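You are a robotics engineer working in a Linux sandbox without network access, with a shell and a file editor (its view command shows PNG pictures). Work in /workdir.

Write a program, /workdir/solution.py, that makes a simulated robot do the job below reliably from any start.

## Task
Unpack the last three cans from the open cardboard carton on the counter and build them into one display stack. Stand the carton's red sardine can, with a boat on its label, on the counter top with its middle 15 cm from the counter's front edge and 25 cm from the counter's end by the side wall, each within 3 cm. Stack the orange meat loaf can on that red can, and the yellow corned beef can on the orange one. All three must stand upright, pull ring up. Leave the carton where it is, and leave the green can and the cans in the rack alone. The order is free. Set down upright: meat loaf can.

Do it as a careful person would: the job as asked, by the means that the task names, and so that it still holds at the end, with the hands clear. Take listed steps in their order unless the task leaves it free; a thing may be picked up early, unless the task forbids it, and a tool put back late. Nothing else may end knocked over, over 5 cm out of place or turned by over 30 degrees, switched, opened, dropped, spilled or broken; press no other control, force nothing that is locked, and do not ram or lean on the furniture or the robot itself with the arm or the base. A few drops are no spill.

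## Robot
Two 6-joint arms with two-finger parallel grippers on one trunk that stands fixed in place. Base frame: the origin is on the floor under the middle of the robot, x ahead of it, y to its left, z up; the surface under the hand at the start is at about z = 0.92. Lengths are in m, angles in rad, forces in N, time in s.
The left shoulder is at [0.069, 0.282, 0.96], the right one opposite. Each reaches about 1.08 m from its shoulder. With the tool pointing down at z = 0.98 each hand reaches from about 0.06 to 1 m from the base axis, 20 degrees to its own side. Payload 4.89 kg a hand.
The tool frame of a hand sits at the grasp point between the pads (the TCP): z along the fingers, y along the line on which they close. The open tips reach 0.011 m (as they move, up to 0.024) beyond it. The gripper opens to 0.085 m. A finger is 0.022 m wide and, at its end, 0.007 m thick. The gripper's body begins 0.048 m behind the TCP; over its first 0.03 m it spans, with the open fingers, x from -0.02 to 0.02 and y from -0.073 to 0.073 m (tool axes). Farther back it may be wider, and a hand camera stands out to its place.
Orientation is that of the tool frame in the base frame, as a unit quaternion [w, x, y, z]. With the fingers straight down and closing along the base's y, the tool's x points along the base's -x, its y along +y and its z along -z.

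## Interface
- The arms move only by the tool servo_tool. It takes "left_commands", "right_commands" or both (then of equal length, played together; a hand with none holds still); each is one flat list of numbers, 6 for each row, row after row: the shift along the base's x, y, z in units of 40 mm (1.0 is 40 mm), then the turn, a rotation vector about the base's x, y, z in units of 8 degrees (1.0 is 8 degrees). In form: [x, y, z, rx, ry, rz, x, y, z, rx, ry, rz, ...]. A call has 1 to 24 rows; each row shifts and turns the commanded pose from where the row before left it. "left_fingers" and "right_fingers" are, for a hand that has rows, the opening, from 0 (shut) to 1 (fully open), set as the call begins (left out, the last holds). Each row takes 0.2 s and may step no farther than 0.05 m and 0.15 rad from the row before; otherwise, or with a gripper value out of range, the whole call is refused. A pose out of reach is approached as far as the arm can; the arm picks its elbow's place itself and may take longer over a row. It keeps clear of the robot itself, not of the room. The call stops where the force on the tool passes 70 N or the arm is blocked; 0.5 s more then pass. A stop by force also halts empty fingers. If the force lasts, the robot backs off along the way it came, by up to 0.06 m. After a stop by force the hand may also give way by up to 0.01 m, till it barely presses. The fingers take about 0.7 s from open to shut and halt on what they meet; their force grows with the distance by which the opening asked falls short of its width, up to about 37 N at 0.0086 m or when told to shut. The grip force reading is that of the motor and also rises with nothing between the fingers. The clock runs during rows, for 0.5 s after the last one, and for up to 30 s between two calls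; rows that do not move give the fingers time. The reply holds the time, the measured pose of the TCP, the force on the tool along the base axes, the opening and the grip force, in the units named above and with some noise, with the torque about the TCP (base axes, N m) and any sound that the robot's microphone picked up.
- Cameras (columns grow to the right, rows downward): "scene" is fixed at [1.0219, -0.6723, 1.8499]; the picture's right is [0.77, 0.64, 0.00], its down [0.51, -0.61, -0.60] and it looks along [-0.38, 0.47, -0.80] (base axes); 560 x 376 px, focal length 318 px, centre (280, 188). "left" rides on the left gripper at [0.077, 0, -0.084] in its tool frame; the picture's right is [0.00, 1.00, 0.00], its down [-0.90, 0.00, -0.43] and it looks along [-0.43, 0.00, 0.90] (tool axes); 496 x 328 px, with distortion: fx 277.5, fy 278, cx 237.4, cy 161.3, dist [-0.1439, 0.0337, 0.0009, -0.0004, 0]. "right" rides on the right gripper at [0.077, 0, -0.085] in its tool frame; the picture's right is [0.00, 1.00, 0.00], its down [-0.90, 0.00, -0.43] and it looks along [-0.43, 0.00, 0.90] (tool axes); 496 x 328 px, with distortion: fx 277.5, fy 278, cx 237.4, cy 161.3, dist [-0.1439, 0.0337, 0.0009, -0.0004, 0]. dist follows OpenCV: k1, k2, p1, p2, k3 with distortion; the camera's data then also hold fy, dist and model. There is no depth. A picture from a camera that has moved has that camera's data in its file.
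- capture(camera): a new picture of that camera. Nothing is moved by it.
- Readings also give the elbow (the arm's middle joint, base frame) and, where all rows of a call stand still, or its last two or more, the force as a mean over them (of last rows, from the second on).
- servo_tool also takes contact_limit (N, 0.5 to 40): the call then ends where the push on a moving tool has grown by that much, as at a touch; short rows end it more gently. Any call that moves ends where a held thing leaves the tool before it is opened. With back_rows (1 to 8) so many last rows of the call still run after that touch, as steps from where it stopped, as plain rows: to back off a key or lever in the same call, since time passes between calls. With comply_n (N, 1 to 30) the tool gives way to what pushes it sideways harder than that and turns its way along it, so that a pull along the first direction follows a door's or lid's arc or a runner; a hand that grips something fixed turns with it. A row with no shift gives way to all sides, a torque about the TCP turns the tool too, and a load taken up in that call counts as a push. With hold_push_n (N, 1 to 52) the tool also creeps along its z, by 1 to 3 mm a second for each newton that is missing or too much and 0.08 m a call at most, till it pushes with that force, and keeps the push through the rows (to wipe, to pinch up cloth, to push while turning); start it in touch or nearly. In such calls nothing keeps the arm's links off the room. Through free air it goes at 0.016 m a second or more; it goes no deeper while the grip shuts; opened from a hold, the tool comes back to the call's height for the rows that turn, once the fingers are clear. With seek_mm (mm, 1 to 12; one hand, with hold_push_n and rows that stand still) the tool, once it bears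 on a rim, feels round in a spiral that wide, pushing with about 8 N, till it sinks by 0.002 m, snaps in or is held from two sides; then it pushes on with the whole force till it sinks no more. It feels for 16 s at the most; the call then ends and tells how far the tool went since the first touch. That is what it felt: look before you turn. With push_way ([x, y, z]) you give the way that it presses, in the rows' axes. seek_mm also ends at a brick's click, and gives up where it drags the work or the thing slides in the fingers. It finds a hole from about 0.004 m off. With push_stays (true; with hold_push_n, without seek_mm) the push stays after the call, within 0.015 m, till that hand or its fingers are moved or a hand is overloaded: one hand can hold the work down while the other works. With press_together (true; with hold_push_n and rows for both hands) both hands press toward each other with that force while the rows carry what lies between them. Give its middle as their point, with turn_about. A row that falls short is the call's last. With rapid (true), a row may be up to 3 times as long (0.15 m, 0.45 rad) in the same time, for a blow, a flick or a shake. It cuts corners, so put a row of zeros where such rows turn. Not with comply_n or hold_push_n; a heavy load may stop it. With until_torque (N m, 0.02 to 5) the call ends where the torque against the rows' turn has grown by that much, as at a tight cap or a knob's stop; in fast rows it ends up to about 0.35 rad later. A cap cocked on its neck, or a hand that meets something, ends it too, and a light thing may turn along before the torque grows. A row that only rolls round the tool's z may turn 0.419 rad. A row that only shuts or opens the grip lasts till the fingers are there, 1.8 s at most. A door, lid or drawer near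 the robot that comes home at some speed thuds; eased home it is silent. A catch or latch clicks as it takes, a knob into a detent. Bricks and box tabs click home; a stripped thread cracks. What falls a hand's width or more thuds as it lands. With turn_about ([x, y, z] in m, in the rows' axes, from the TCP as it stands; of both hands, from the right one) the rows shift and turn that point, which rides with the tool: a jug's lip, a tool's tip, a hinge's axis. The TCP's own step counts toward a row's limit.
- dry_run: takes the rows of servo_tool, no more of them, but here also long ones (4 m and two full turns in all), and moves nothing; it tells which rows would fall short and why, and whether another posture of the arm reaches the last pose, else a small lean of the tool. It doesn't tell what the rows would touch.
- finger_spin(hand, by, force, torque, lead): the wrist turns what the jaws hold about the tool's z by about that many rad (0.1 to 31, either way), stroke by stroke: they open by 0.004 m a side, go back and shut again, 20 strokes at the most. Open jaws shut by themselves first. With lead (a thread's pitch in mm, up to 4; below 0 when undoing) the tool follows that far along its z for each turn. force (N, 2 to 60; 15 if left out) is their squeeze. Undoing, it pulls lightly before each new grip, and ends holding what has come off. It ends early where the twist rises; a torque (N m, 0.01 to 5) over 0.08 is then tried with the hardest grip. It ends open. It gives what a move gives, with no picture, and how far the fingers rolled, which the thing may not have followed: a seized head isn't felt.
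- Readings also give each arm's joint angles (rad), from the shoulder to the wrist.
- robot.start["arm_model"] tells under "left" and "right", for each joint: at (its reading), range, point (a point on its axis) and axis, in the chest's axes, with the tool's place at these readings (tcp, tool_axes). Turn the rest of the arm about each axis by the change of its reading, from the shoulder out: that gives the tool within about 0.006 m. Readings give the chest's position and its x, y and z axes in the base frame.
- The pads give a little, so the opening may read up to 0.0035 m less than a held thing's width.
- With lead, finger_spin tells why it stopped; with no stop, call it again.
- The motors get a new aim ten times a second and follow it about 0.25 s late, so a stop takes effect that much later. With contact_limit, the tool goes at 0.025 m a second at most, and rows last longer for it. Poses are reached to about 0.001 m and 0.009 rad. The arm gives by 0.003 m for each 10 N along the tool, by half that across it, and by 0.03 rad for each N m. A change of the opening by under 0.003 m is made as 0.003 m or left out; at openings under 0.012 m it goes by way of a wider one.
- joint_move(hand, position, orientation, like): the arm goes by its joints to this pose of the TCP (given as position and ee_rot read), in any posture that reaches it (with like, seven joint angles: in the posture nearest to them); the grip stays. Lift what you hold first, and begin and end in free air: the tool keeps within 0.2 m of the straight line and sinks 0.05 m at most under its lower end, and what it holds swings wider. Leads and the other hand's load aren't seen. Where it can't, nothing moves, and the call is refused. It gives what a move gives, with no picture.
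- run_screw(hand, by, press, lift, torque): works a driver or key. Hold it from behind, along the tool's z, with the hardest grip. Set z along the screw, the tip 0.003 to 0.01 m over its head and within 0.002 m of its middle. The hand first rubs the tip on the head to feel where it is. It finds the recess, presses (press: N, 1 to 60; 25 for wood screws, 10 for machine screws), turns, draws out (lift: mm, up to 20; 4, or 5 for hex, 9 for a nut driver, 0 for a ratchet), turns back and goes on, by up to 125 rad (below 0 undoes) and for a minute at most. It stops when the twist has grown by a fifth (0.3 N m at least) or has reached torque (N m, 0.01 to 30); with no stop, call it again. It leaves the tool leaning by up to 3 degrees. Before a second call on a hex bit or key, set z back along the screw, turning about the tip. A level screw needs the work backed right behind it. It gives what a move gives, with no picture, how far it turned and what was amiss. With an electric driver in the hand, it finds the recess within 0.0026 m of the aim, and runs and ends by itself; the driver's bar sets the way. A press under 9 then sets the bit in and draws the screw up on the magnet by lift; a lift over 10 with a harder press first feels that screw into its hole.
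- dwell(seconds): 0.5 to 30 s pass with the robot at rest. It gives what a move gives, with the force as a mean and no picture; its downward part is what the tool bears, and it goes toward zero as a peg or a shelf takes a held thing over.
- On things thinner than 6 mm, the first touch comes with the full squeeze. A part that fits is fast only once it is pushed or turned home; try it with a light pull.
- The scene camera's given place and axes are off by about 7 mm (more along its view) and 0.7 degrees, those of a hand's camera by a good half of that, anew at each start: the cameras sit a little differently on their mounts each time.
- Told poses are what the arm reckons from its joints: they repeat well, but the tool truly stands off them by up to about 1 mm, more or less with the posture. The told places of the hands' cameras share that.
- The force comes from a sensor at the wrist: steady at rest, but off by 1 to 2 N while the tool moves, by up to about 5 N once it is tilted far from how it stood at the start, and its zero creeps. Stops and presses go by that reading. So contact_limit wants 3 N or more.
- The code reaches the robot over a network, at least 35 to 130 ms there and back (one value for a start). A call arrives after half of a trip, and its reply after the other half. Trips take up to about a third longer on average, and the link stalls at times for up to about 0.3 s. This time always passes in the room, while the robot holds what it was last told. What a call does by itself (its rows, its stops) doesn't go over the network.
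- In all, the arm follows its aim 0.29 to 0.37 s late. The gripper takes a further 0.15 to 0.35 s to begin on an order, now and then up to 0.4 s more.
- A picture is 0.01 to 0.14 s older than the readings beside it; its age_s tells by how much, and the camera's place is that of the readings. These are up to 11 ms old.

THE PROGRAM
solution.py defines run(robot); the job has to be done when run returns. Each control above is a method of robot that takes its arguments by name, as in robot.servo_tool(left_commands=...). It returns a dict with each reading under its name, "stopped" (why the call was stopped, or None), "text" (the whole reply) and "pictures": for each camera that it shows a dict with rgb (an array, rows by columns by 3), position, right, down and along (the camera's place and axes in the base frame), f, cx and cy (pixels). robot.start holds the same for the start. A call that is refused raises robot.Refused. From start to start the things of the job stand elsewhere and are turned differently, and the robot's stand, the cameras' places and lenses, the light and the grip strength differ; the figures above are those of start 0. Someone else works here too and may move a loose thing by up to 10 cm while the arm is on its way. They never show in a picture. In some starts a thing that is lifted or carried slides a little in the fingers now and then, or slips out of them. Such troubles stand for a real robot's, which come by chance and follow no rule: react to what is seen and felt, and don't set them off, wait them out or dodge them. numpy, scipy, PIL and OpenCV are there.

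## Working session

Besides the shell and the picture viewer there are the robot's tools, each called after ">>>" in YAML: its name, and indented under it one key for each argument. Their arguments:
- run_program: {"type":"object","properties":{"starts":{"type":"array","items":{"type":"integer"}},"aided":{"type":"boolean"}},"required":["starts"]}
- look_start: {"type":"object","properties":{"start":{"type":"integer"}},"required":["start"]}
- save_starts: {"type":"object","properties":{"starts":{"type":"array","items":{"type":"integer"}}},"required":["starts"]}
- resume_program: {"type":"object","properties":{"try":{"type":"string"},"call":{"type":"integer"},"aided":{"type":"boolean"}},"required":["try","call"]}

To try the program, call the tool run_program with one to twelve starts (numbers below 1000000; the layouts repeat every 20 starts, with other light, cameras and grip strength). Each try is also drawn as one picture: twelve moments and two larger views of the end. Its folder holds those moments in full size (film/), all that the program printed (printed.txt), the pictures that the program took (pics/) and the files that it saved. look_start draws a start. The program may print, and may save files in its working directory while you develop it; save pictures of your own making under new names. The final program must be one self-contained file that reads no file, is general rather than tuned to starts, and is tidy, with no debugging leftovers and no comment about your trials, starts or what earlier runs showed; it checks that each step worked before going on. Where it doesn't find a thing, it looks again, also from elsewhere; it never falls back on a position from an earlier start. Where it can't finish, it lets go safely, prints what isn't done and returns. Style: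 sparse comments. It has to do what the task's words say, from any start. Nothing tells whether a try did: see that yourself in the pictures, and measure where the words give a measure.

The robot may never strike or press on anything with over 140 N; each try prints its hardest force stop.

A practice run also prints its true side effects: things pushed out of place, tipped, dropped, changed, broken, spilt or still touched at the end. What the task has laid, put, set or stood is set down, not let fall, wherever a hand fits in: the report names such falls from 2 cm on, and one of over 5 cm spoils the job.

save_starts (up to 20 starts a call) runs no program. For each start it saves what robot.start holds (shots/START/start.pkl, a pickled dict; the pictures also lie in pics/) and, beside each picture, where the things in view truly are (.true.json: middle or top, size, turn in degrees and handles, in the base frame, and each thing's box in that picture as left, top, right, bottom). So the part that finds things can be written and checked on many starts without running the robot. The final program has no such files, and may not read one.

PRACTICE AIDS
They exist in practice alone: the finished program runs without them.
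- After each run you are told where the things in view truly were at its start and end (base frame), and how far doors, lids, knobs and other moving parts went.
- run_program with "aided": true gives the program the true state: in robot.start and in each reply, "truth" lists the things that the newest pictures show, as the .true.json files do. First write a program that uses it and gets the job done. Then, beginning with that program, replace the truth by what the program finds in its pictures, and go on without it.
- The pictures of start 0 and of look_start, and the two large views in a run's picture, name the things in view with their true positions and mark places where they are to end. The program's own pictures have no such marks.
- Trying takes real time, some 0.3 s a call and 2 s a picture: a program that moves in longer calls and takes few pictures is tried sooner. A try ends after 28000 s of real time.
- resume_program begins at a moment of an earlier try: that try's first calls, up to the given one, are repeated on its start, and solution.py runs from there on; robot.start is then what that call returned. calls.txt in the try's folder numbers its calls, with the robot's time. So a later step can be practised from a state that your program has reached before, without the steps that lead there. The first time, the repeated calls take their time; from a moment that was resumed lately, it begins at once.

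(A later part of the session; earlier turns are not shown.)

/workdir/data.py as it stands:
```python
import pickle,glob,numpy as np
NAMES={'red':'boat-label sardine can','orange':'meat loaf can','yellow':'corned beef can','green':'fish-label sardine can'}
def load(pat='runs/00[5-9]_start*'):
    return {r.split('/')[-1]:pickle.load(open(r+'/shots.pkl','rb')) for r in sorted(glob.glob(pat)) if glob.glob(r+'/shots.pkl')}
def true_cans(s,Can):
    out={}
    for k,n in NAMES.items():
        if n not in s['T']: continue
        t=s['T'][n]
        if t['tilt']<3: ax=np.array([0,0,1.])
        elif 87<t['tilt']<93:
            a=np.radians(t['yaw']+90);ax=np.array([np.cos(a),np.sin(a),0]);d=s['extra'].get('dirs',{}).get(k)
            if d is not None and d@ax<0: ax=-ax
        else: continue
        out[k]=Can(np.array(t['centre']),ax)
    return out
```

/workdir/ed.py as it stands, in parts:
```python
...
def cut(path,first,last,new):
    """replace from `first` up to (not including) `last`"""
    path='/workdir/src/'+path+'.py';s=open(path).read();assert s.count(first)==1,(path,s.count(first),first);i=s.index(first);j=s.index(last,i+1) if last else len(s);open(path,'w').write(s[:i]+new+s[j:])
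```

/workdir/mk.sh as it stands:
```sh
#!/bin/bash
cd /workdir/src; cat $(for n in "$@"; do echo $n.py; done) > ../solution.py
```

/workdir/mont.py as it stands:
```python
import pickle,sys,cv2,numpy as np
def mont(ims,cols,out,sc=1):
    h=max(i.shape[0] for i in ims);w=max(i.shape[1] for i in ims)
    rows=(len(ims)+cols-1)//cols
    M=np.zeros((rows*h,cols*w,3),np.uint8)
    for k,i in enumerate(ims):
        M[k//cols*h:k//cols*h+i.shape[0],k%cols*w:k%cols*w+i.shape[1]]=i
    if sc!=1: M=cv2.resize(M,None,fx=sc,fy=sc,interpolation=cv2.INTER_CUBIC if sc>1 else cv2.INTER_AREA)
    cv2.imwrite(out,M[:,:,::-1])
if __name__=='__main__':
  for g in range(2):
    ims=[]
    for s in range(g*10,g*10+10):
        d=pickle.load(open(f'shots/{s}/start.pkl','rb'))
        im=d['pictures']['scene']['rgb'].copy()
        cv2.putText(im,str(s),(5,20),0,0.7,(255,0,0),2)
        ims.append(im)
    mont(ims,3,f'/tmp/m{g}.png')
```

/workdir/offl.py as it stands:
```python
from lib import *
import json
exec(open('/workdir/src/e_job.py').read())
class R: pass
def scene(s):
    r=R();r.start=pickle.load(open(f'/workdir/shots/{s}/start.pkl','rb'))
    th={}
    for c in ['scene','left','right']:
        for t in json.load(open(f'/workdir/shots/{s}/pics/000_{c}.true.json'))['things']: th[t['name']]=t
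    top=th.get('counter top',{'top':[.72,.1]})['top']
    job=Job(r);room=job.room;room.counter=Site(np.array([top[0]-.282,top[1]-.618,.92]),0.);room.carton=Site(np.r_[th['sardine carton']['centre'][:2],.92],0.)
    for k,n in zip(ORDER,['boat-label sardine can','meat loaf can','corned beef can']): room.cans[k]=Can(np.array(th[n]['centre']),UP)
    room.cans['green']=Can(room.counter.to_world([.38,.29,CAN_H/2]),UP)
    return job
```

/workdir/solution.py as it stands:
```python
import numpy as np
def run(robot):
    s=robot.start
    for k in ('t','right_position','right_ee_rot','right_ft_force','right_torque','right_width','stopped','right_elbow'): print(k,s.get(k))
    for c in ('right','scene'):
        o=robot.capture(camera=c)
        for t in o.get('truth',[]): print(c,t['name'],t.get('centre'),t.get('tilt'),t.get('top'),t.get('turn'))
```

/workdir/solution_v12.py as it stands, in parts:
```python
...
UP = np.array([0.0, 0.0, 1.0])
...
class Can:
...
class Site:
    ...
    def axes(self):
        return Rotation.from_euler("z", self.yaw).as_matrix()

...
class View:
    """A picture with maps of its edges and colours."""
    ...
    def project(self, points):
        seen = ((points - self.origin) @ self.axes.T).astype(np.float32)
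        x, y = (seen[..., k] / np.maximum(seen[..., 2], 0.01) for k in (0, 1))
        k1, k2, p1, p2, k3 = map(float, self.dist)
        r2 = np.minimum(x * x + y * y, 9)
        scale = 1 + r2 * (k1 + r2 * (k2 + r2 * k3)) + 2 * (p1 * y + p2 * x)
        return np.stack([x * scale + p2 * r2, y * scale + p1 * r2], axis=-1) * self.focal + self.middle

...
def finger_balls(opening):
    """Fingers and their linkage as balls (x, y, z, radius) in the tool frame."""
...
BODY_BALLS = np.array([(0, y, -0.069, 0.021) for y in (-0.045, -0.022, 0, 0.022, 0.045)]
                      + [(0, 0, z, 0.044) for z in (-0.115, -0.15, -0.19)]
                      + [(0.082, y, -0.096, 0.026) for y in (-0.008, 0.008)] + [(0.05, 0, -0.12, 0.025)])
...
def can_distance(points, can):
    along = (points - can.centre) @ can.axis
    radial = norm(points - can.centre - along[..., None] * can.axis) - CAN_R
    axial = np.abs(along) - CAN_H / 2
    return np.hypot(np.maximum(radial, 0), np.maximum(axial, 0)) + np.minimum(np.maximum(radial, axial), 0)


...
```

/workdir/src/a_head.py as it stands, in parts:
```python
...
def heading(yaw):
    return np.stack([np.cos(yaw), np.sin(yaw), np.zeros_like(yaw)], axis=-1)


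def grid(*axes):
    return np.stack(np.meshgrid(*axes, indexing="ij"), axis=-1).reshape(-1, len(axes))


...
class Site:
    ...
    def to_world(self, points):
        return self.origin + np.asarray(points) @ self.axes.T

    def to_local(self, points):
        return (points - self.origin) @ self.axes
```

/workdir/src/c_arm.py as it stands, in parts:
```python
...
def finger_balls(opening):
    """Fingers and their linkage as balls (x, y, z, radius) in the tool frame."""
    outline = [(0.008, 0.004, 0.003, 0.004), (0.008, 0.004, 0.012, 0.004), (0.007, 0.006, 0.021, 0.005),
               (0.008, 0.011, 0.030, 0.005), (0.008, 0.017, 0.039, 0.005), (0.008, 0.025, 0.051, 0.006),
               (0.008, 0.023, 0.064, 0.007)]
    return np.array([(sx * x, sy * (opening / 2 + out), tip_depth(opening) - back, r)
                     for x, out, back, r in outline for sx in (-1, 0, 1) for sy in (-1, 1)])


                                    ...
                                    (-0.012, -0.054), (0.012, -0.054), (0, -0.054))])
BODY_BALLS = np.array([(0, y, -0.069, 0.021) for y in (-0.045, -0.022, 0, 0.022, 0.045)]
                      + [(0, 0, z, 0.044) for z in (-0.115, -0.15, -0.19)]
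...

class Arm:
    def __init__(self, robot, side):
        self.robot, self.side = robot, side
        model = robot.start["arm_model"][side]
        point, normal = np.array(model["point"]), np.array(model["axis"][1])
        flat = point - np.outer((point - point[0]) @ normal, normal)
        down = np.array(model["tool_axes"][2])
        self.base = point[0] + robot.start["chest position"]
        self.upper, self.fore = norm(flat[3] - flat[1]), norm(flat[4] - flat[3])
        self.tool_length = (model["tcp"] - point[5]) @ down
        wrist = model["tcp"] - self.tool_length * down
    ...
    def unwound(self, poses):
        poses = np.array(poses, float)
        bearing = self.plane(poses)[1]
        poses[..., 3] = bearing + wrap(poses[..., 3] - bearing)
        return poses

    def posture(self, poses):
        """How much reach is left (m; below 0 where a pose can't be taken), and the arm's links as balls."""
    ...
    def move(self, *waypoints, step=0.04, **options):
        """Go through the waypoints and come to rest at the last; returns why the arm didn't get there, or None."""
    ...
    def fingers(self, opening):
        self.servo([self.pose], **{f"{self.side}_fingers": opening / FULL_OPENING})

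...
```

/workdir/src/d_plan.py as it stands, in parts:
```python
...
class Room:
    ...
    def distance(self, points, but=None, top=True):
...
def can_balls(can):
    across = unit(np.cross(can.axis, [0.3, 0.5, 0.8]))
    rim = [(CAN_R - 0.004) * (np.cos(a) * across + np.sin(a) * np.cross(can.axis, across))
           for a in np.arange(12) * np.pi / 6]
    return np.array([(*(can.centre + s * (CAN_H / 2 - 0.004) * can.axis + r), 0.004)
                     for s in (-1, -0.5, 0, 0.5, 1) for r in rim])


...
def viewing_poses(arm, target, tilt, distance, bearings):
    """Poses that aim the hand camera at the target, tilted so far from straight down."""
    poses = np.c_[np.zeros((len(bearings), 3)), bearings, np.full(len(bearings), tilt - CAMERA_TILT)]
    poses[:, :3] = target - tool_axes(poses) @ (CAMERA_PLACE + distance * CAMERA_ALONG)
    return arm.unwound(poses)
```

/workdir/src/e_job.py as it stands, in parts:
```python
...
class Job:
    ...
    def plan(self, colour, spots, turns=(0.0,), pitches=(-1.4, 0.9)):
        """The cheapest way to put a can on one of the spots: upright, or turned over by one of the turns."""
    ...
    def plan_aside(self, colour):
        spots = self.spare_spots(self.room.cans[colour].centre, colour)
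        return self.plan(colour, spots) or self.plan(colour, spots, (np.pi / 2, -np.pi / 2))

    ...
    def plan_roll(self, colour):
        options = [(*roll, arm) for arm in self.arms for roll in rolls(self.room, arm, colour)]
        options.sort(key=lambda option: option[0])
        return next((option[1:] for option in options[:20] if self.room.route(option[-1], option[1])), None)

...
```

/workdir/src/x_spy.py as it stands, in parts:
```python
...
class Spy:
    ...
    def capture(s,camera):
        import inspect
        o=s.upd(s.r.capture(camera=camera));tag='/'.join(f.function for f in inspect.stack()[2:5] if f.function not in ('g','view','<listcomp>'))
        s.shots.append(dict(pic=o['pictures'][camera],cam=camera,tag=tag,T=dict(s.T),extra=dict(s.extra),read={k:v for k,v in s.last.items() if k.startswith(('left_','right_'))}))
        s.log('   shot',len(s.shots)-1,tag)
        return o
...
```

```bash
cd /workdir && cp solution_v12.py solution.py && cat lib.py | head -30; python3 - <<'E'
from lib import *
R=Rotation.from_quat([0.642,0.762,-0.058,0.07]).as_matrix();p=np.array([0.6114,-0.1553,0.9992])
print(R.round(2))
a=np.linspace(0,2*np.pi,24,endpoint=False)
rim=np.c_[.587+.027*np.cos(a),-.217+.027*np.sin(a),np.full(24,1.051+.04375)]
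print(((rim-p)@R).round(3))
can=Can(np.array([.587,-.217,1.051]),UP)
b=np.vstack([finger_balls(.066),BODY_BALLS]);d=can_distance(p+b[:,:3]@R.T,can)-b[:,3]
for i in np.argsort(d)[:5]: print(b[i],d[i])
E
ls runs/022_start1000 runs/022_start1000/pics
```

```text
import data,time,pickle,sys
from mont import mont
import os
for _n in ['a_head','b_vision','c_arm','d_plan']: exec(open(f'/workdir/src/{_n}.py').read())
np.set_printoptions(precision=4,suppress=True,linewidth=170)
def tool(s):
    h=s['cam'];rd=s['read']
    return np.array(rd[h+'_position']),Rotation.from_quat(np.roll(rd[h+'_ee_rot'],-1)).as_matrix(),rd[h+'_width']
def mkview(s,err):
    P,A,w=tool(s);v=View(s['pic'],A@err);b=finger_balls(w);v.hide(P+b[:,:3]@A.T,b[:,3]);return v
def draw(im,v,curves,col=(0,255,0),k=1):
    for c in curves:
        for l in v.project(c).reshape(-1,c.shape[-2],2):
            cv2.polylines(im,[np.clip(((l+.5)*k-.5)*16,-1e6,1e6).astype(np.int32)],False,col,1,cv2.LINE_AA,4)
def true_room(T):
    room=Room()
    room.counter=Site(np.array([T['counter top']['top'][0]-.282,T['counter top']['top'][1]-.618,.92]),0.)
    room.carton=Site(np.r_[T['sardine carton']['centre'][:2],.92],0.)
    return room
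def cal(S,h):
    es=[mount_error(View(s['pic']),*tool(s)) for s in [s for s in S if s['cam']==h and tool(s)[2]>.08][:2]]
    return max(es,key=lambda x:x[1])[0] if es else np.zeros(3)
def tc(s):
    out=data.true_cans(s,Can)
    for k,n in data.NAMES.items():
        if n in s['T'] and s['T'][n]['tilt']>177: out[k]=Can(np.array(s['T'][n]['centre']),UP)
    return out
def shares(views,can):
    seen=[as_seen(v,can) for v in views];sh=sum(o.label(o.view.open)[0] for o in seen)
    return round(float(sh),2),{c[0]:round(float(sum(o.label(o.view.colours[c])[0] for o in seen)/(sh+.1)),2) for c in LABELS}
[[-0.17  0.99  0.03]
 [ 0.97  0.17 -0.18]
 [-0.18  0.   -0.98]]
[[-0.078 -0.008 -0.083]
 [-0.071 -0.007 -0.084]
 [-0.064 -0.009 -0.085]
 [-0.058 -0.012 -0.087]
 [-0.053 -0.017 -0.087]
 [-0.049 -0.023 -0.088]
 [-0.047 -0.03  -0.089]
 [-0.047 -0.037 -0.089]
 [-0.048 -0.044 -0.088]
 [-0.051 -0.05  -0.088]
 [-0.056 -0.055 -0.087]
 [-0.062 -0.059 -0.086]
 [-0.069 -0.061 -0.085]
 [-0.075 -0.061 -0.083]
 [-0.082 -0.06  -0.082]
 [-0.088 -0.056 -0.081]
 [-0.093 -0.052 -0.08 ]
 [-0.097 -0.046 -0.079]
 [-0.099 -0.039 -0.079]
 [-0.099 -0.032 -0.079]
 [-0.098 -0.025 -0.079]
 [-0.095 -0.019 -0.08 ]
 [-0.09  -0.014 -0.081]
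 [-0.084 -0.01  -0.082]]
[ 0.     0.    -0.115  0.044] 0.016354640348631808
[-0.007  -0.039  -0.0034  0.005 ] 0.0188471643341253
[-0.008  -0.044  -0.0124  0.005 ] 0.019910521858713504
[-0.008  -0.037   0.0056  0.004 ] 0.020134597534369192
[ 0.    -0.045 -0.069  0.021] 0.02195004093224565
runs/022_start1000:
calls.txt
film
film.png
pics
printed.txt
solution.py

runs/022_start1000/pics:
111_right.json
111_right.png
112_scene.json
112_scene.png
```

View /workdir/runs/022_start1000/film.png

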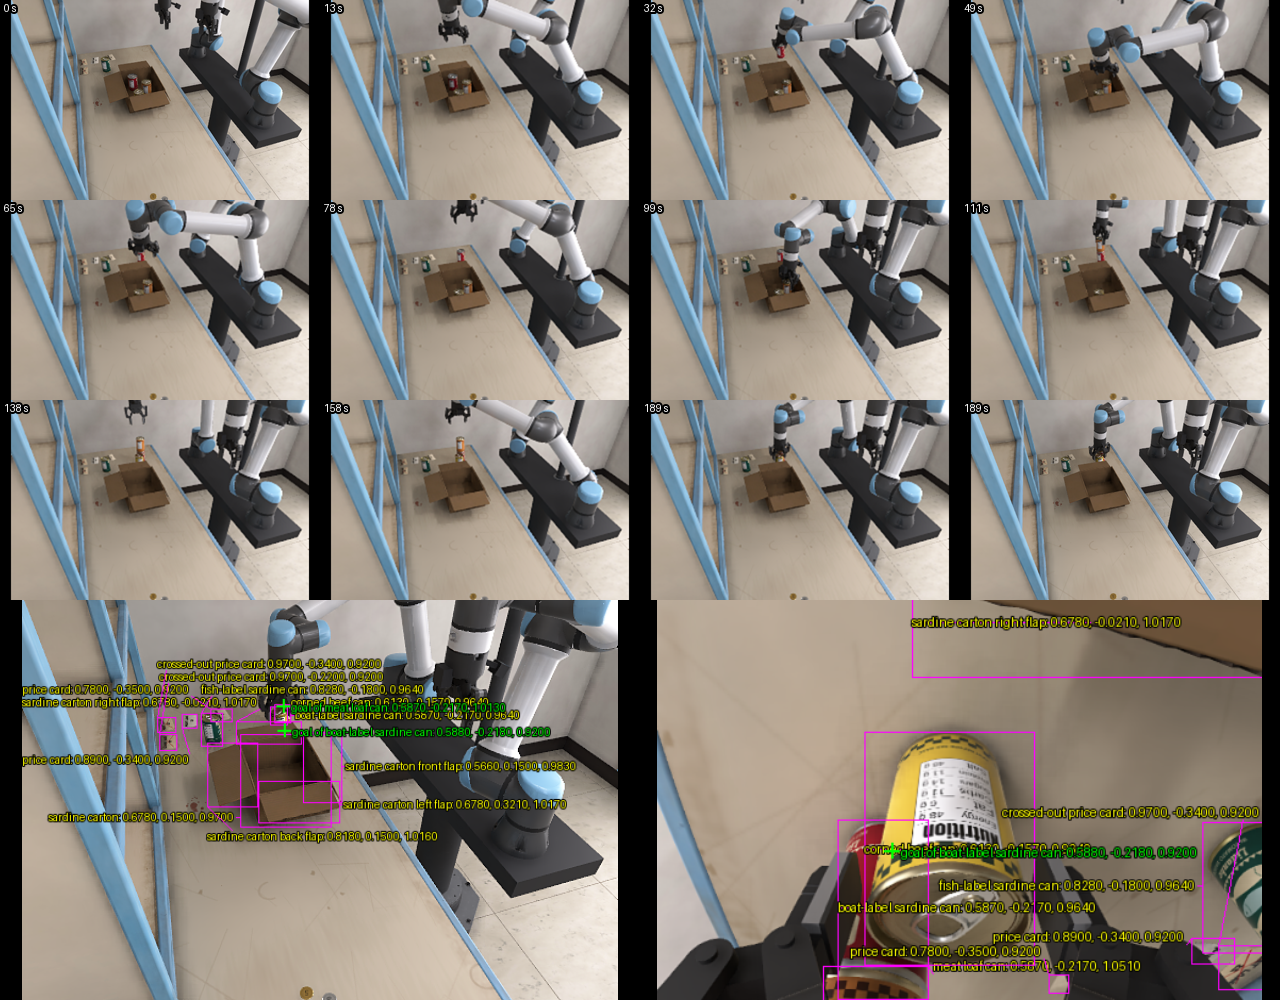

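```bash
cd /workdir && cat > src/x_look.py <<'E'

import pickle
def run(robot):
    job=Job(robot);L,R=job.arms
    shots=[]
    print(R.move(np.array([.55,-.12,1.2,0,0])))
    for yaw in (0,np.pi/2,np.pi,-np.pi/2):
        p=R.unwound(np.array([.55,-.12,1.2,yaw,0]));print(R.move(p))
        if yaw==0:
            q=viewing_poses(L,np.array([.55,-.12,1.29]),np.radians(88),.27,np.array([-np.pi/2]))[0];print(q,L.posture(q)[0]);print(L.move(q))
        R.fingers(.066)
        o=robot.capture(camera='left');shots.append((o['pictures']['left'],R.position,R.axes))
    pickle.dump(shots,open('hand.pkl','wb'))
E
./mk.sh a_head b_vision c_arm d_plan e_job x_look; python3 - <<'E'
from lib import *
import pickle
class Rb: pass
r=Rb();r.start=pickle.load(open('shots/0/start.pkl','rb'))
L=Arm(r,'left')
q=viewing_poses(L,np.array([.55,-.12,1.29]),np.radians(88),.27,np.array([-np.pi/2]))[0];print(q,L.posture(q))
E
```

```text
[ 0.55    0.0398  1.3291 -1.5708  1.0908] (np.float64(0.004558096698962055), array([[0.55  , 0.2545, 1.4409],
       [0.451 , 0.2608, 1.4287],
       [0.4552, 0.3277, 1.4287],
       [0.4595, 0.3945, 1.4287],
       [0.3818, 0.3995, 1.42  ],
       [0.304 , 0.4044, 1.4112],
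       [0.2263, 0.4094, 1.4025]]), array([0.065, 0.065, 0.065, 0.065, 0.065, 0.065, 0.065]))
```

```bash
cd /workdir && sed -i 's/-\.12,/-.16,/g; s/,\.27,/,.31,/' src/x_look.py && ./mk.sh a_head b_vision c_arm d_plan e_job x_look
```

```text
(no output)
```

>>> run_program:
  starts: [0]
  aided: true

```text
start 0: the program ran to its end; ended at 31 s after 15 calls; force stops 0; side effects: none; picture: runs/023_start0/film.png
truly, at the start (base frame, m): boat-label sardine can middle [0.708, 0.075, 0.968], turned -90.0 degrees; counter top top [0.72, 0.15, 0.92], turned -90.0 degrees; meat loaf can middle [0.648, 0.15, 0.968], turned -90.0 degrees; corned beef can middle [0.708, 0.225, 0.968], turned -90.0 degrees; sardine carton left flap middle [0.678, 0.321, 1.017], turned to 186.0 degrees (shut 0.0, open 194.0); sardine carton front flap middle [0.566, 0.15, 0.983], turned to 248.0 degrees (shut 0.0, open 252.0); sardine carton right flap middle [0.678, -0.021, 1.017], turned to 186.0 degrees (shut 0.0, open 194.0); sardine carton middle [0.678, 0.15, 0.97], turned -90.0 degrees; cloth drawer middle [0.598, -0.141, 0.848], slid to 0.0 (shut 0.0, open 0.28); card drawer middle [0.598, 0.432, 0.848], slid to 0.0 (shut 0.0, open 0.28)
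truly, at the end (base frame, m): boat-label sardine can middle [0.708, 0.075, 0.968], turned -90.0 degrees; counter top top [0.72, 0.15, 0.92], turned -90.0 degrees; meat loaf can middle [0.648, 0.15, 0.968], turned -90.0 degrees; corned beef can middle [0.708, 0.225, 0.968], turned -90.0 degrees; sardine carton right flap middle [0.678, -0.021, 1.017], turned to 186.0 degrees (shut 0.0, open 194.0); cloth drawer middle [0.598, -0.141, 0.848], slid to 0.0 (shut 0.0, open 0.28); sardine carton front flap middle [0.566, 0.15, 0.983], turned to 248.0 degrees (shut 0.0, open 252.0); fish-label sardine can middle [0.828, -0.18, 0.964], turned -90.0 degrees; price card middle [0.78, -0.35, 0.92], turned -82.0 degrees; sardine carton middle [0.678, 0.15, 0.97], turned -90.0 degrees; sardine carton back flap middle [0.818, 0.15, 1.016], turned to 192.1 degrees (shut 0.0, open 196.0); sardine carton left flap middle [0.678, 0.321, 1.017], turned to 186.0 degrees (shut 0.0, open 194.0)
truly, parts that move: sardine carton left flap turns from 0 (shut) to 194 (open) degrees: 186 at the start, 186 to 186 on the way, 186 at the end; sardine carton front flap turns from 0 (shut) to 252 (open) degrees: 248 at the start, 248 to 248 on the way, 248 at the end; sardine carton right flap turns from 0 (shut) to 194 (open) degrees: 186 at the start, 186 to 186 on the way, 186 at the end; cloth drawer slides from 0 (shut) to 280 (open) mm: 0 at the start, 0 to 0 on the way, 0 at the end; card drawer slides from 0 (shut) to 280 (open) mm: 0 at the start, 0 to 0 on the way, 0 at the end; sardine carton back flap turns from 0 (shut) to 196 (open) degrees: 192.1 at the start, 192.1 to 192.1 on the way, 192.1 at the end
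None
None
[ 0.55        0.03978848  1.3305317  -1.57079633  1.09083078] 0.004559327979447574
None
None
None
None
```

```bash
cd /workdir && cp solution_v12.py solution.py && cat > t_hand.py <<'E'
from lib import *
S=pickle.load(open('runs/023_start0/hand.pkl','rb'));ims=[]
for p,P,A in S:
    v=View(p);k=3;im=cv2.resize(p['rgb'],None,fx=k,fy=k,interpolation=cv2.INTER_CUBIC)
    im=(255*(im/255.)**.6).astype(np.uint8)
    for b in BODY_BALLS:
        c=P+A@b[:3];px=v.project(c[None])[0];r=b[3]/((c-v.origin)@v.axes[2])*v.focal[0]
        cv2.circle(im,tuple(((px+.5)*k).astype(int).tolist()),int(r*k),(0,255,0),1)
    x,y=(v.project((P+A@[0,0,-.09])[None])[0]*k).astype(int)
    ims.append(np.pad(im,((400,400),(400,400),(0,0)))[y+60:y+700,x+20:x+780])
mont(ims,2,'/tmp/a.png',.85)
E
python3 t_hand.py
```

```text
(no output)
```

View /tmp/a.png

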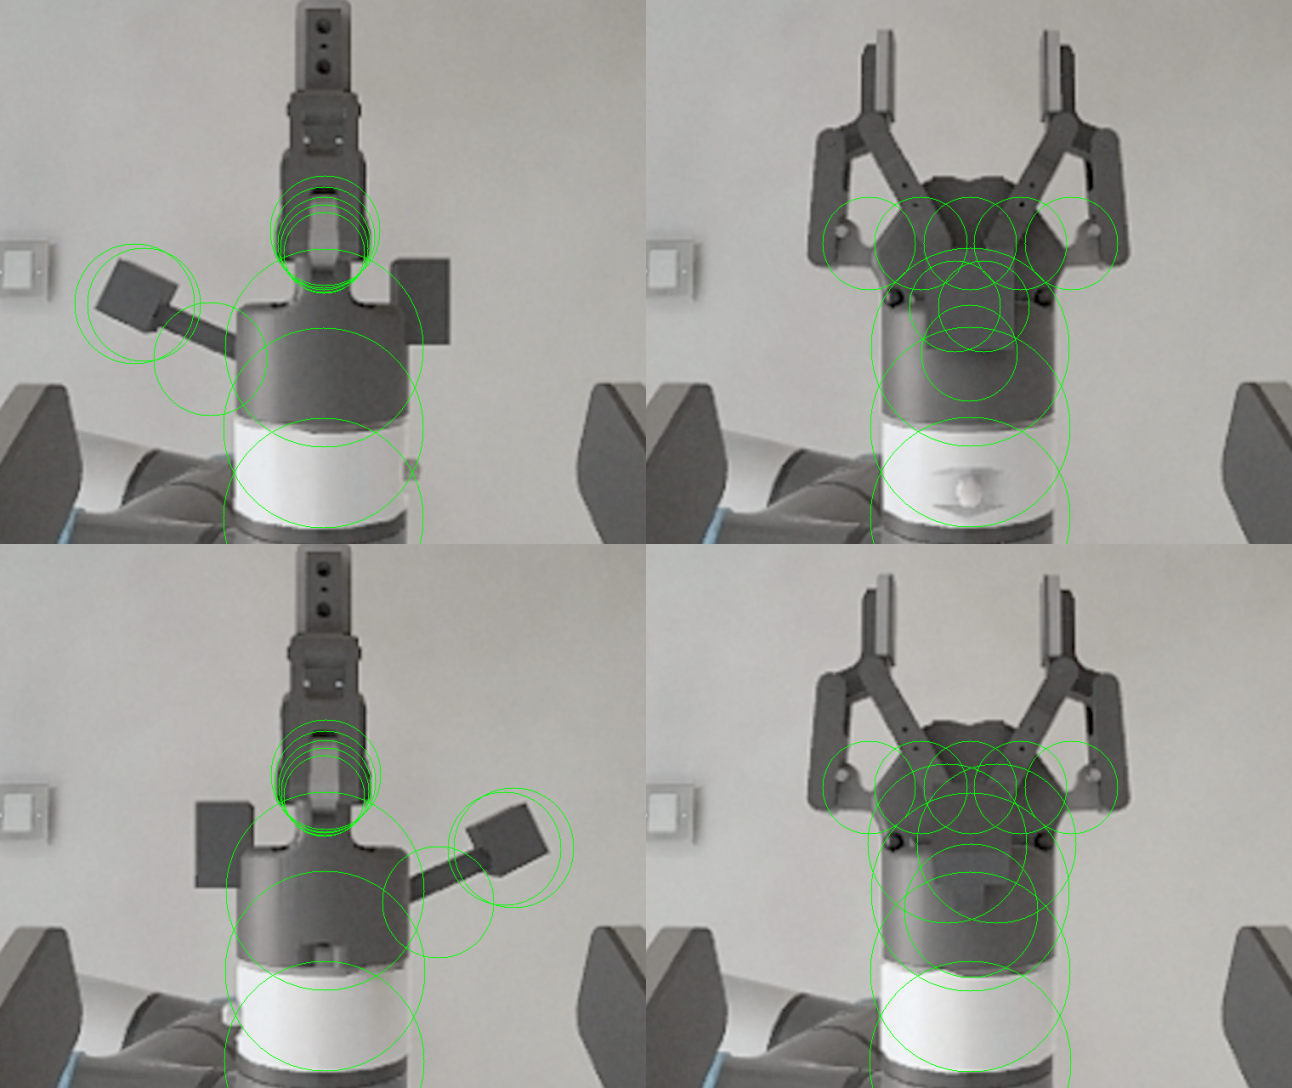

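```bash
cd /workdir && cat ed.py; cat t_cov.py; cat t_plan.py | head -40; cat > t_hand.py <<'E'
from lib import *
S=pickle.load(open('runs/023_start0/hand.pkl','rb'));ims=[]
for p,P,A in S[:2]:
    P=P+A@[0,0,.008]
    v=View(p);k=4;im=cv2.resize(p['rgb'],None,fx=k,fy=k,interpolation=cv2.INTER_CUBIC)
    im=(255*(im/255.)**.6).astype(np.uint8)
    for b in np.vstack([BODY_BALLS,finger_balls(.066)]):
        c=P+A@b[:3];px=v.project(c[None])[0];r=b[3]/((c-v.origin)@v.axes[2])*v.focal[0]
        cv2.circle(im,tuple(((px+.5)*k).astype(int).tolist()),int(r*k),(0,255,0),1)
    x,y=(v.project((P+A@[0,0,-.07])[None])[0]*k).astype(int)
    ims.append(np.pad(im,((400,400),(400,400),(0,0)))[y+20:y+720,x-20:x+820])
mont(ims,2,'/tmp/a.png',.85)
E
python3 t_hand.py
```

```text
def sub(path,old,new):
    path='/workdir/src/'+path+'.py';s=open(path).read();assert s.count(old)==1,(path,s.count(old),old);open(path,'w').write(s.replace(old,new))
def cut(path,first,last,new):
    """replace from `first` up to (not including) `last`"""
    path='/workdir/src/'+path+'.py';s=open(path).read();assert s.count(first)==1,(path,s.count(first),first);i=s.index(first);j=s.index(last,i+1) if last else len(s);open(path,'w').write(s[:i]+new+s[j:])
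from offl import *
rng=np.random.default_rng(int(sys.argv[1]));N=int(sys.argv[2]);out=[]
while len(out)<N:
    s=int(rng.choice([0,1,3,5,7,10]));job=scene(s);room=job.room;lev=int(rng.integers(3))
    for i in range(lev): room.cans[ORDER[i]]=Can(room.goal+UP*CAN_H*(i+.5),UP);job.set_upright.add(ORDER[i])
    k=ORDER[lev];p=np.array([rng.uniform(-.14,.14),rng.uniform(-.27,-.14),CAN_R]);a=rng.uniform(0,2*np.pi)
    can=Can(room.carton.to_world(p),heading(a));b=can_balls(can)
    if room.in_carton(can.centre): continue
    if (room.distance(b[:,:3],k,top=False)-b[:,3]).min()<0: continue
    room.cans[k]=can;t0=time.time()
    spot=room.goal+UP*CAN_H*lev
    t=job.plan(k,spot[None],pitches=np.radians([-31,11] if lev else [-80,50]));kind='D'
    if t is None: t=job.plan_aside(k);kind='n' if t is None else ('S' if t.turn==0 else 'L')
    rt=None
    if kind=='n' and job.plan_roll(k): kind='R'
    out.append((s,lev,p,a,kind,rt,time.time()-t0,t and t.grasp.cost))
pickle.dump(out,open(f'/tmp/cov{sys.argv[1]}.pkl','wb'))
from offl import *
for s in map(int,sys.argv[1].split(',')):
    job=scene(s);room=job.room;out=f'{s:2d} x{room.goal[0]:.2f}';t0=time.time()
    for i,k in enumerate(ORDER):
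        spot=room.goal+UP*CAN_H*i
        t=job.plan(k,spot[None],pitches=np.radians([-31,11] if i else [-80,50]))
        if t is None: out+=' | none';continue
        g=t.grasp;a=t.arm;job.arm=a;del room.cans[k];a.pose=g.way_out[-1];a.width=.054
        c,p,_=set_downs(room,a,a.pose,g.held,spot[None],0.)
        w=room.route(a,hover(p,i>0),g.held)
        if w is not None: path=spaced([a.pose,*w],.03)
        out+=' | %s %.1f+%.1f y%.0f p%.0f >%.0f '%(a.side[0],g.cost,c,*np.degrees([g.pose[3],g.pose[4],p[3]]))+('noroute' if w is None else 'n%d x%.2f'%(len(path),room.counter.to_local(path[:,:3])[:,0].min()))
        a.pose=p;a.width=.085
        room.cans[k]=Can(spot+UP*CAN_H/2,UP)
    print(out,f'{time.time()-t0:.1f}s',flush=True)
```

View /tmp/a.png

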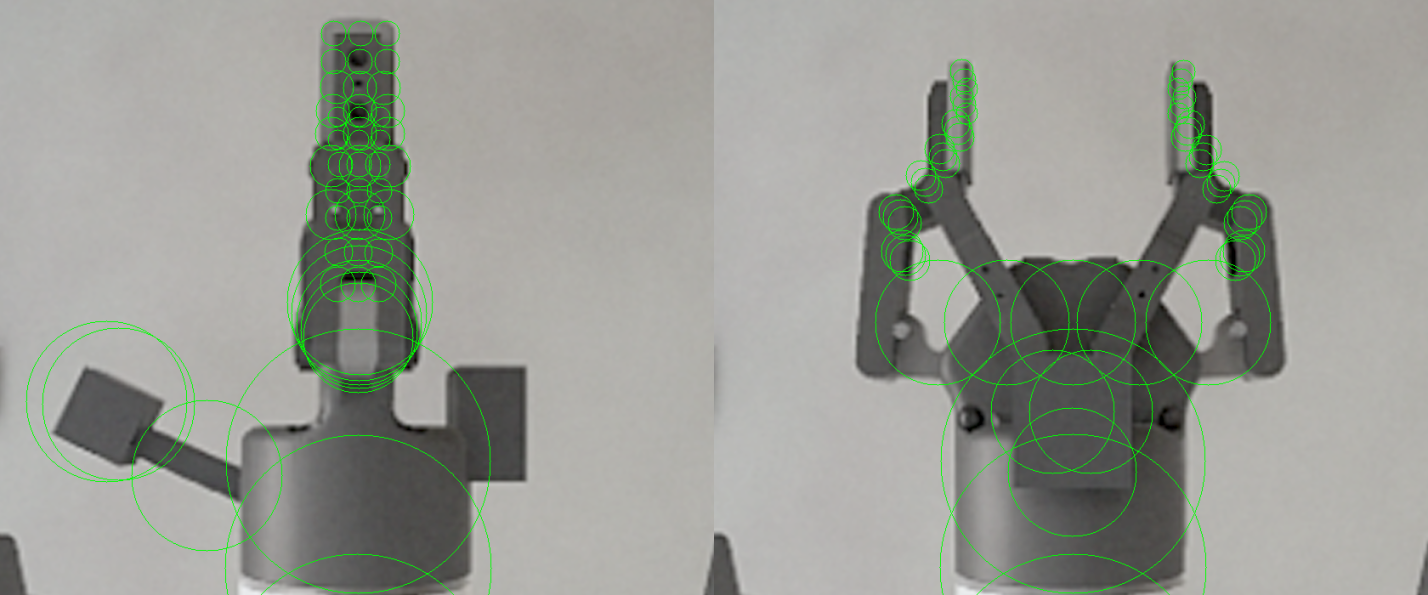

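```bash
cd /workdir && cp -r src src_v12 && cat offl.py && cat > t_in.py <<'E'
from offl import *
import collections
rng=np.random.default_rng(int(sys.argv[1]));N=int(sys.argv[2]);out=[]
while len(out)<N:
    s=int(rng.choice([0,1,3,5,7,10]));job=scene(s);room=job.room;lev=int(rng.integers(3))
    for i in range(lev): room.cans[ORDER[i]]=Can(room.goal+UP*CAN_H*(i+.5),UP);job.set_upright.add(ORDER[i])
    k=ORDER[lev];a=rng.uniform(0,2*np.pi);lying=rng.random()<.65;where=rng.choice(['in','stack'])
    z=CAN_R if lying else CAN_H/2
    if where=='in': c=room.carton.to_world([rng.uniform(-.07,.07),rng.uniform(-.1,.1),z+.0045])
    else: c=room.goal+np.array([rng.uniform(-.09,.1),rng.uniform(-.1,.1),z])
    can=Can(c,heading(a) if lying else UP);b=can_balls(can)
    if (room.distance(b[:,:3],k,top=False)-b[:,3]).min()<0: continue
    room.cans[k]=can;t0=time.time()
    spot=room.goal+UP*CAN_H*lev
    t=job.plan(k,spot[None],pitches=np.radians([-31,11] if lev else [-80,50]));kind='D'
    if t is None: t=job.plan_aside(k);kind='n' if t is None else ('S' if t.turn==0 else 'L')
    if kind=='n' and lying and job.plan_roll(k): kind='R'
    out.append((where+('-lying' if lying else '-standing'),kind))
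    if kind=='n': print(len(out),s,lev,where,lying,(room.carton.to_local(c) if where=='in' else c-room.goal).round(3),round(np.degrees(a)))
print(sorted(collections.Counter(out).items()))
E
(time python3 t_in.py 1 120 > /tmp/in_old.txt) 2>&1 | grep real &
python3 t_plan.py 0,1,2,3,4,5,6,7,8,9,10,11,12,13,14,15 > /tmp/plan_old.txt; wait; cat /tmp/plan_old.txt /tmp/in_old.txt
```

```text
from lib import *
import json
exec(open('/workdir/src/e_job.py').read())
class R: pass
def scene(s):
    r=R();r.start=pickle.load(open(f'/workdir/shots/{s}/start.pkl','rb'))
    th={}
    for c in ['scene','left','right']:
        for t in json.load(open(f'/workdir/shots/{s}/pics/000_{c}.true.json'))['things']: th[t['name']]=t
    top=th.get('counter top',{'top':[.72,.1]})['top']
    job=Job(r);room=job.room;room.counter=Site(np.array([top[0]-.282,top[1]-.618,.92]),0.);room.carton=Site(np.r_[th['sardine carton']['centre'][:2],.92],0.)
    for k,n in zip(ORDER,['boat-label sardine can','meat loaf can','corned beef can']): room.cans[k]=Can(np.array(th[n]['centre']),UP)
    room.cans['green']=Can(room.counter.to_world([.38,.29,CAN_H/2]),UP)
    return job
real	5m49.710s
 0 x0.59 | l 0.4+0.1 y120 p-20 >100 n13 x0.15 | l 0.3+0.1 y60 p-25 >80 n12 x0.16 | r 0.6+0.2 y-120 p-30 >-90 n19 x0.15 4.5s
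 1 x0.54 | l 0.4+0.1 y120 p-20 >100 n14 x0.15 | l 0.3+0.0 y60 p-30 >60 n13 x0.18 | r 0.7+0.2 y-120 p-25 >-90 n19 x0.15 4.7s
 2 x0.59 | l 0.4+0.1 y120 p-20 >100 n13 x0.15 | l 0.3+0.1 y60 p-25 >80 n12 x0.16 | r 0.6+0.2 y-120 p-30 >-90 n19 x0.15 4.6s
 3 x0.59 | l 0.4+0.1 y120 p-20 >110 n14 x0.15 | l 0.4+0.0 y60 p-30 >60 n13 x0.18 | r 1.2+0.2 y-120 p-30 >-90 n19 x0.15 4.6s
 4 x0.54 | l 0.4+0.1 y120 p-20 >100 n14 x0.15 | l 0.2+0.0 y50 p-15 >50 n13 x0.19 | l 1.2+0.1 y110 p-20 >90 n15 x0.15 4.3s
 5 x0.59 | l 0.4+0.1 y120 p-20 >100 n13 x0.15 | r 0.2+0.0 y-0 p10 >0 n14 x0.21 | r 0.4+0.2 y-120 p-25 >-90 n19 x0.15 5.4s
 6 x0.59 | l 0.4+0.1 y120 p-20 >100 n14 x0.15 | l 0.3+0.1 y60 p-25 >80 n13 x0.16 | r 0.7+0.2 y-120 p-30 >-90 n20 x0.15 4.4s
 7 x0.64 | l 0.4+0.1 y120 p-20 >110 n14 x0.15 | l 0.4+0.2 y60 p-30 >90 n13 x0.15 | r 1.2+0.2 y-120 p-30 >-90 n19 x0.15 4.1s
 8 x0.59 | l 0.4+0.1 y120 p-20 >100 n14 x0.15 | l 0.3+0.1 y60 p-25 >80 n13 x0.16 | r 0.7+0.2 y-120 p-30 >-90 n19 x0.15 4.1s
 9 x0.59 | l 0.4+0.1 y120 p-20 >110 n13 x0.15 | l 0.4+0.0 y60 p-30 >60 n12 x0.18 | r 1.0+0.2 y-120 p-30 >-90 n19 x0.15 4.6s
10 x0.54 | l 0.4+0.1 y120 p-20 >100 n14 x0.15 | r 0.1+0.0 y0 p0 >-0 n15 x0.20 | r 0.5+0.2 y-120 p-20 >-90 n19 x0.15 4.9s
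11 x0.54 | l 0.4+0.1 y120 p-20 >100 n14 x0.15 | l 0.3+0.0 y60 p-30 >60 n13 x0.18 | r 0.7+0.2 y-120 p-25 >-90 n20 x0.15 4.6s
12 x0.59 | l 0.4+0.1 y120 p-20 >100 n14 x0.15 | l 0.3+0.1 y60 p-25 >80 n13 x0.16 | r 0.7+0.2 y-120 p-30 >-90 n20 x0.15 4.6s
13 x0.59 | l 0.4+0.1 y120 p-20 >100 n14 x0.15 | r 0.2+0.0 y0 p10 >-0 n15 x0.20 | r 0.4+0.2 y-120 p-25 >-90 n19 x0.15 5.6s
14 x0.59 | l 0.4+0.1 y120 p-20 >110 n14 x0.15 | l 0.4+0.0 y60 p-30 >60 n13 x0.18 | r 1.1+0.2 y-120 p-30 >-90 n19 x0.15 4.8s
15 x0.59 | l 0.4+0.1 y120 p-20 >100 n14 x0.15 | l 0.3+0.1 y60 p-25 >80 n13 x0.16 | r 0.7+0.2 y-120 p-30 >-90 n20 x0.15 4.6s
[(('in-lying', 'L'), 10), (('in-lying', 'R'), 5), (('in-lying', 'S'), 4), (('in-standing', 'D'), 23), (('stack-lying', 'D'), 20), (('stack-lying', 'L'), 7), (('stack-lying', 'S'), 22), (('stack-standing', 'D'), 29)]
```

```bash
cd /workdir && python3 - <<'E'
from ed import *
cut('c_arm','    outline = [(0.008, 0.004, 0.003, 0.004)','    return np.array([(sx * x','''    outline = [(0.008, 0.004, 0.003, 0.004), (0.005, 0.007, 0.013, 0.007), (0.005, 0.007, 0.022, 0.007),
               (0.005, 0.008, 0.032, 0.007), (0.008, 0.015, 0.041, 0.006), (0.009, 0.028, 0.052, 0.006),
               (0.009, 0.028, 0.065, 0.007)]
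''')
cut('c_arm','BODY_BALLS = ','\n\nclass Arm','''BODY_BALLS = np.vstack([grid([0], np.linspace(-0.049, 0.049, 5), [-0.069], [0.021]),
                        grid([-0.009, 0.009], [-0.062, 0.062], [-0.08], [0.009]),
                        grid([0], [0], [-0.115, -0.15, -0.19], [0.044]),
                        grid([-0.045], [-0.012, 0.012], [-0.092, -0.114], [0.013]),
                        grid([0.082], [-0.008, 0.008], [-0.096], [0.026]), (0.05, 0, -0.12, 0.025)])
''')
E
sed -n 24,48p src/c_arm.py; python3 t_hand.py; (time python3 t_in.py 1 120 > /tmp/in_new.txt) 2>&1 | grep real &
python3 t_plan.py 0,1,2,3,4,5,6,7,8,9,10,11,12,13,14,15 > /tmp/plan_new.txt; wait; cat /tmp/plan_new.txt /tmp/in_new.txt
```

```text
def tip_depth(opening):
    return np.sqrt(0.0575 ** 2 - (opening / 2 - 0.0057) ** 2) - 0.033


def finger_balls(opening):
    """Fingers and their linkage as balls (x, y, z, radius) in the tool frame."""
    outline = [(0.008, 0.004, 0.003, 0.004), (0.005, 0.007, 0.013, 0.007), (0.005, 0.007, 0.022, 0.007),
               (0.005, 0.008, 0.032, 0.007), (0.008, 0.015, 0.041, 0.006), (0.009, 0.028, 0.052, 0.006),
               (0.009, 0.028, 0.065, 0.007)]
    return np.array([(sx * x, sy * (opening / 2 + out), tip_depth(opening) - back, r)
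                     for x, out, back, r in outline for sx in (-1, 0, 1) for sy in (-1, 1)])


PALM_BALLS = np.array([(x, y, z, 0.005) for x in (-0.014, 0, 0.014)
                       for y, z in ((-0.031, -0.034), (0.031, -0.034), (-0.026, -0.045), (0.026, -0.045),
                                    (-0.012, -0.054), (0.012, -0.054), (0, -0.054))])
BODY_BALLS = np.vstack([grid([0], np.linspace(-0.049, 0.049, 5), [-0.069], [0.021]),
                        grid([-0.009, 0.009], [-0.062, 0.062], [-0.08], [0.009]),
                        grid([0], [0], [-0.115, -0.15, -0.19], [0.044]),
                        grid([-0.045], [-0.012, 0.012], [-0.092, -0.114], [0.013]),
                        grid([0.082], [-0.008, 0.008], [-0.096], [0.026]), (0.05, 0, -0.12, 0.025)])


class Arm:
    def __init__(self, robot, side):
real	6m49.939s
 0 x0.59 | l 0.4+0.1 y120 p-30 >100 n13 x0.15 | l 0.3+0.2 y50 p-25 >80 n12 x0.16 | r 0.6+0.2 y-120 p-30 >-90 n19 x0.15 4.8s
 1 x0.54 | l 0.4+0.1 y120 p-30 >100 n14 x0.15 | l 0.3+0.1 y50 p-20 >70 n13 x0.17 | r 0.8+0.2 y-120 p-25 >-90 n19 x0.15 4.5s
 2 x0.59 | l 0.4+0.1 y120 p-30 >100 n13 x0.15 | l 0.3+0.2 y50 p-25 >80 n12 x0.16 | r 0.6+0.2 y-120 p-30 >-90 n19 x0.15 4.6s
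 3 x0.59 | l 0.4+0.1 y120 p-30 >110 n14 x0.15 | l 0.3+0.1 y50 p-20 >70 n13 x0.17 | r 1.2+0.2 y-120 p-30 >-90 n19 x0.15 4.1s
 4 x0.54 | l 0.4+0.1 y120 p-30 >100 n14 x0.15 | l 0.2+0.0 y50 p-15 >50 n13 x0.19 | r 1.0+0.2 y-120 p-30 >-90 n19 x0.15 4.4s
 5 x0.59 | l 0.4+0.1 y120 p-30 >100 n13 x0.15 | r 0.2+0.0 y-0 p10 >0 n14 x0.21 | r 0.4+0.2 y-120 p-30 >-90 n19 x0.15 5.6s
 6 x0.59 | l 0.4+0.1 y120 p-30 >100 n14 x0.15 | l 0.3+0.2 y50 p-25 >80 n13 x0.16 | r 0.7+0.2 y-120 p-30 >-90 n20 x0.15 4.7s
 7 x0.64 | l 0.4+0.1 y120 p-30 >110 n14 x0.15 | l 0.4+0.3 y50 p-30 >90 n13 x0.15 | r 1.2+0.2 y-120 p-30 >-90 n19 x0.15 4.1s
 8 x0.59 | l 0.4+0.1 y120 p-30 >100 n14 x0.15 | l 0.3+0.2 y50 p-25 >80 n13 x0.16 | r 0.7+0.2 y-120 p-30 >-90 n19 x0.15 4.4s
 9 x0.59 | l 0.4+0.1 y120 p-30 >110 n13 x0.15 | l 0.3+0.1 y50 p-20 >70 n12 x0.17 | r 1.0+0.2 y-120 p-30 >-90 n19 x0.15 4.4s
10 x0.54 | l 0.4+0.1 y120 p-30 >100 n14 x0.15 | r 0.1+0.0 y0 p0 >-0 n15 x0.20 | r 0.6+0.2 y-120 p-25 >-90 n19 x0.15 5.0s
11 x0.54 | l 0.4+0.1 y120 p-30 >100 n14 x0.15 | l 0.3+0.1 y50 p-20 >70 n13 x0.17 | r 0.8+0.2 y-120 p-25 >-90 n20 x0.15 4.5s
12 x0.59 | l 0.4+0.1 y120 p-30 >100 n14 x0.15 | l 0.3+0.2 y50 p-25 >80 n13 x0.16 | r 0.7+0.2 y-120 p-30 >-90 n20 x0.15 4.4s
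13 x0.59 | l 0.4+0.1 y120 p-30 >100 n14 x0.15 | r 0.2+0.0 y0 p10 >-0 n15 x0.20 | r 0.4+0.2 y-120 p-25 >-90 n19 x0.15 5.3s
14 x0.59 | l 0.4+0.1 y120 p-30 >110 n14 x0.15 | l 0.3+0.1 y50 p-20 >70 n13 x0.17 | r 1.2+0.2 y-120 p-30 >-90 n19 x0.15 4.2s
15 x0.59 | l 0.4+0.1 y120 p-30 >100 n14 x0.15 | l 0.3+0.2 y50 p-25 >80 n13 x0.16 | r 0.7+0.2 y-120 p-30 >-90 n20 x0.15 4.4s
[(('in-lying', 'L'), 11), (('in-lying', 'R'), 7), (('in-lying', 'S'), 1), (('in-standing', 'D'), 23), (('stack-lying', 'D'), 18), (('stack-lying', 'L'), 9), (('stack-lying', 'R'), 1), (('stack-lying', 'S'), 21), (('stack-standing', 'D'), 29)]
```

View /tmp/a.png

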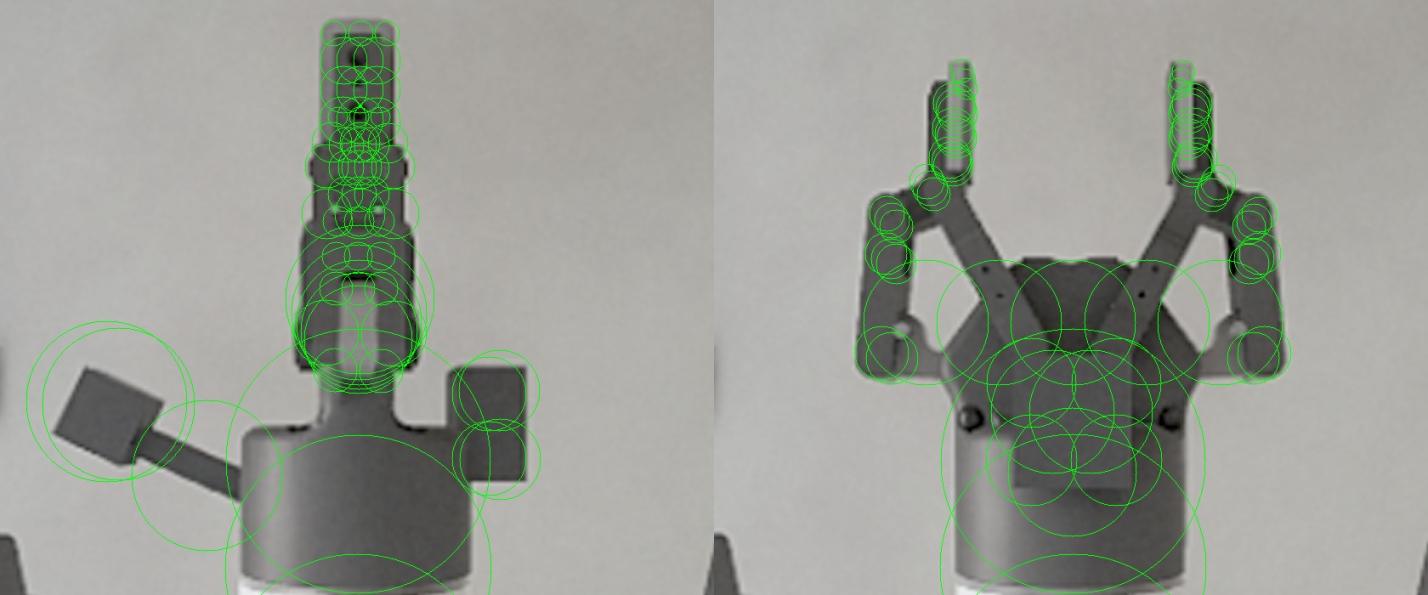

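```bash
cd /workdir && ./mk.sh a_head b_vision c_arm d_plan e_job && python3 -c "import solution" && md5sum solution.py && awk 'length>120' solution.py; grep -n "truth\|open(\|pickle" solution.py
```

```text
55e3653922d9263b70ffe77a066be71d  solution.py
```

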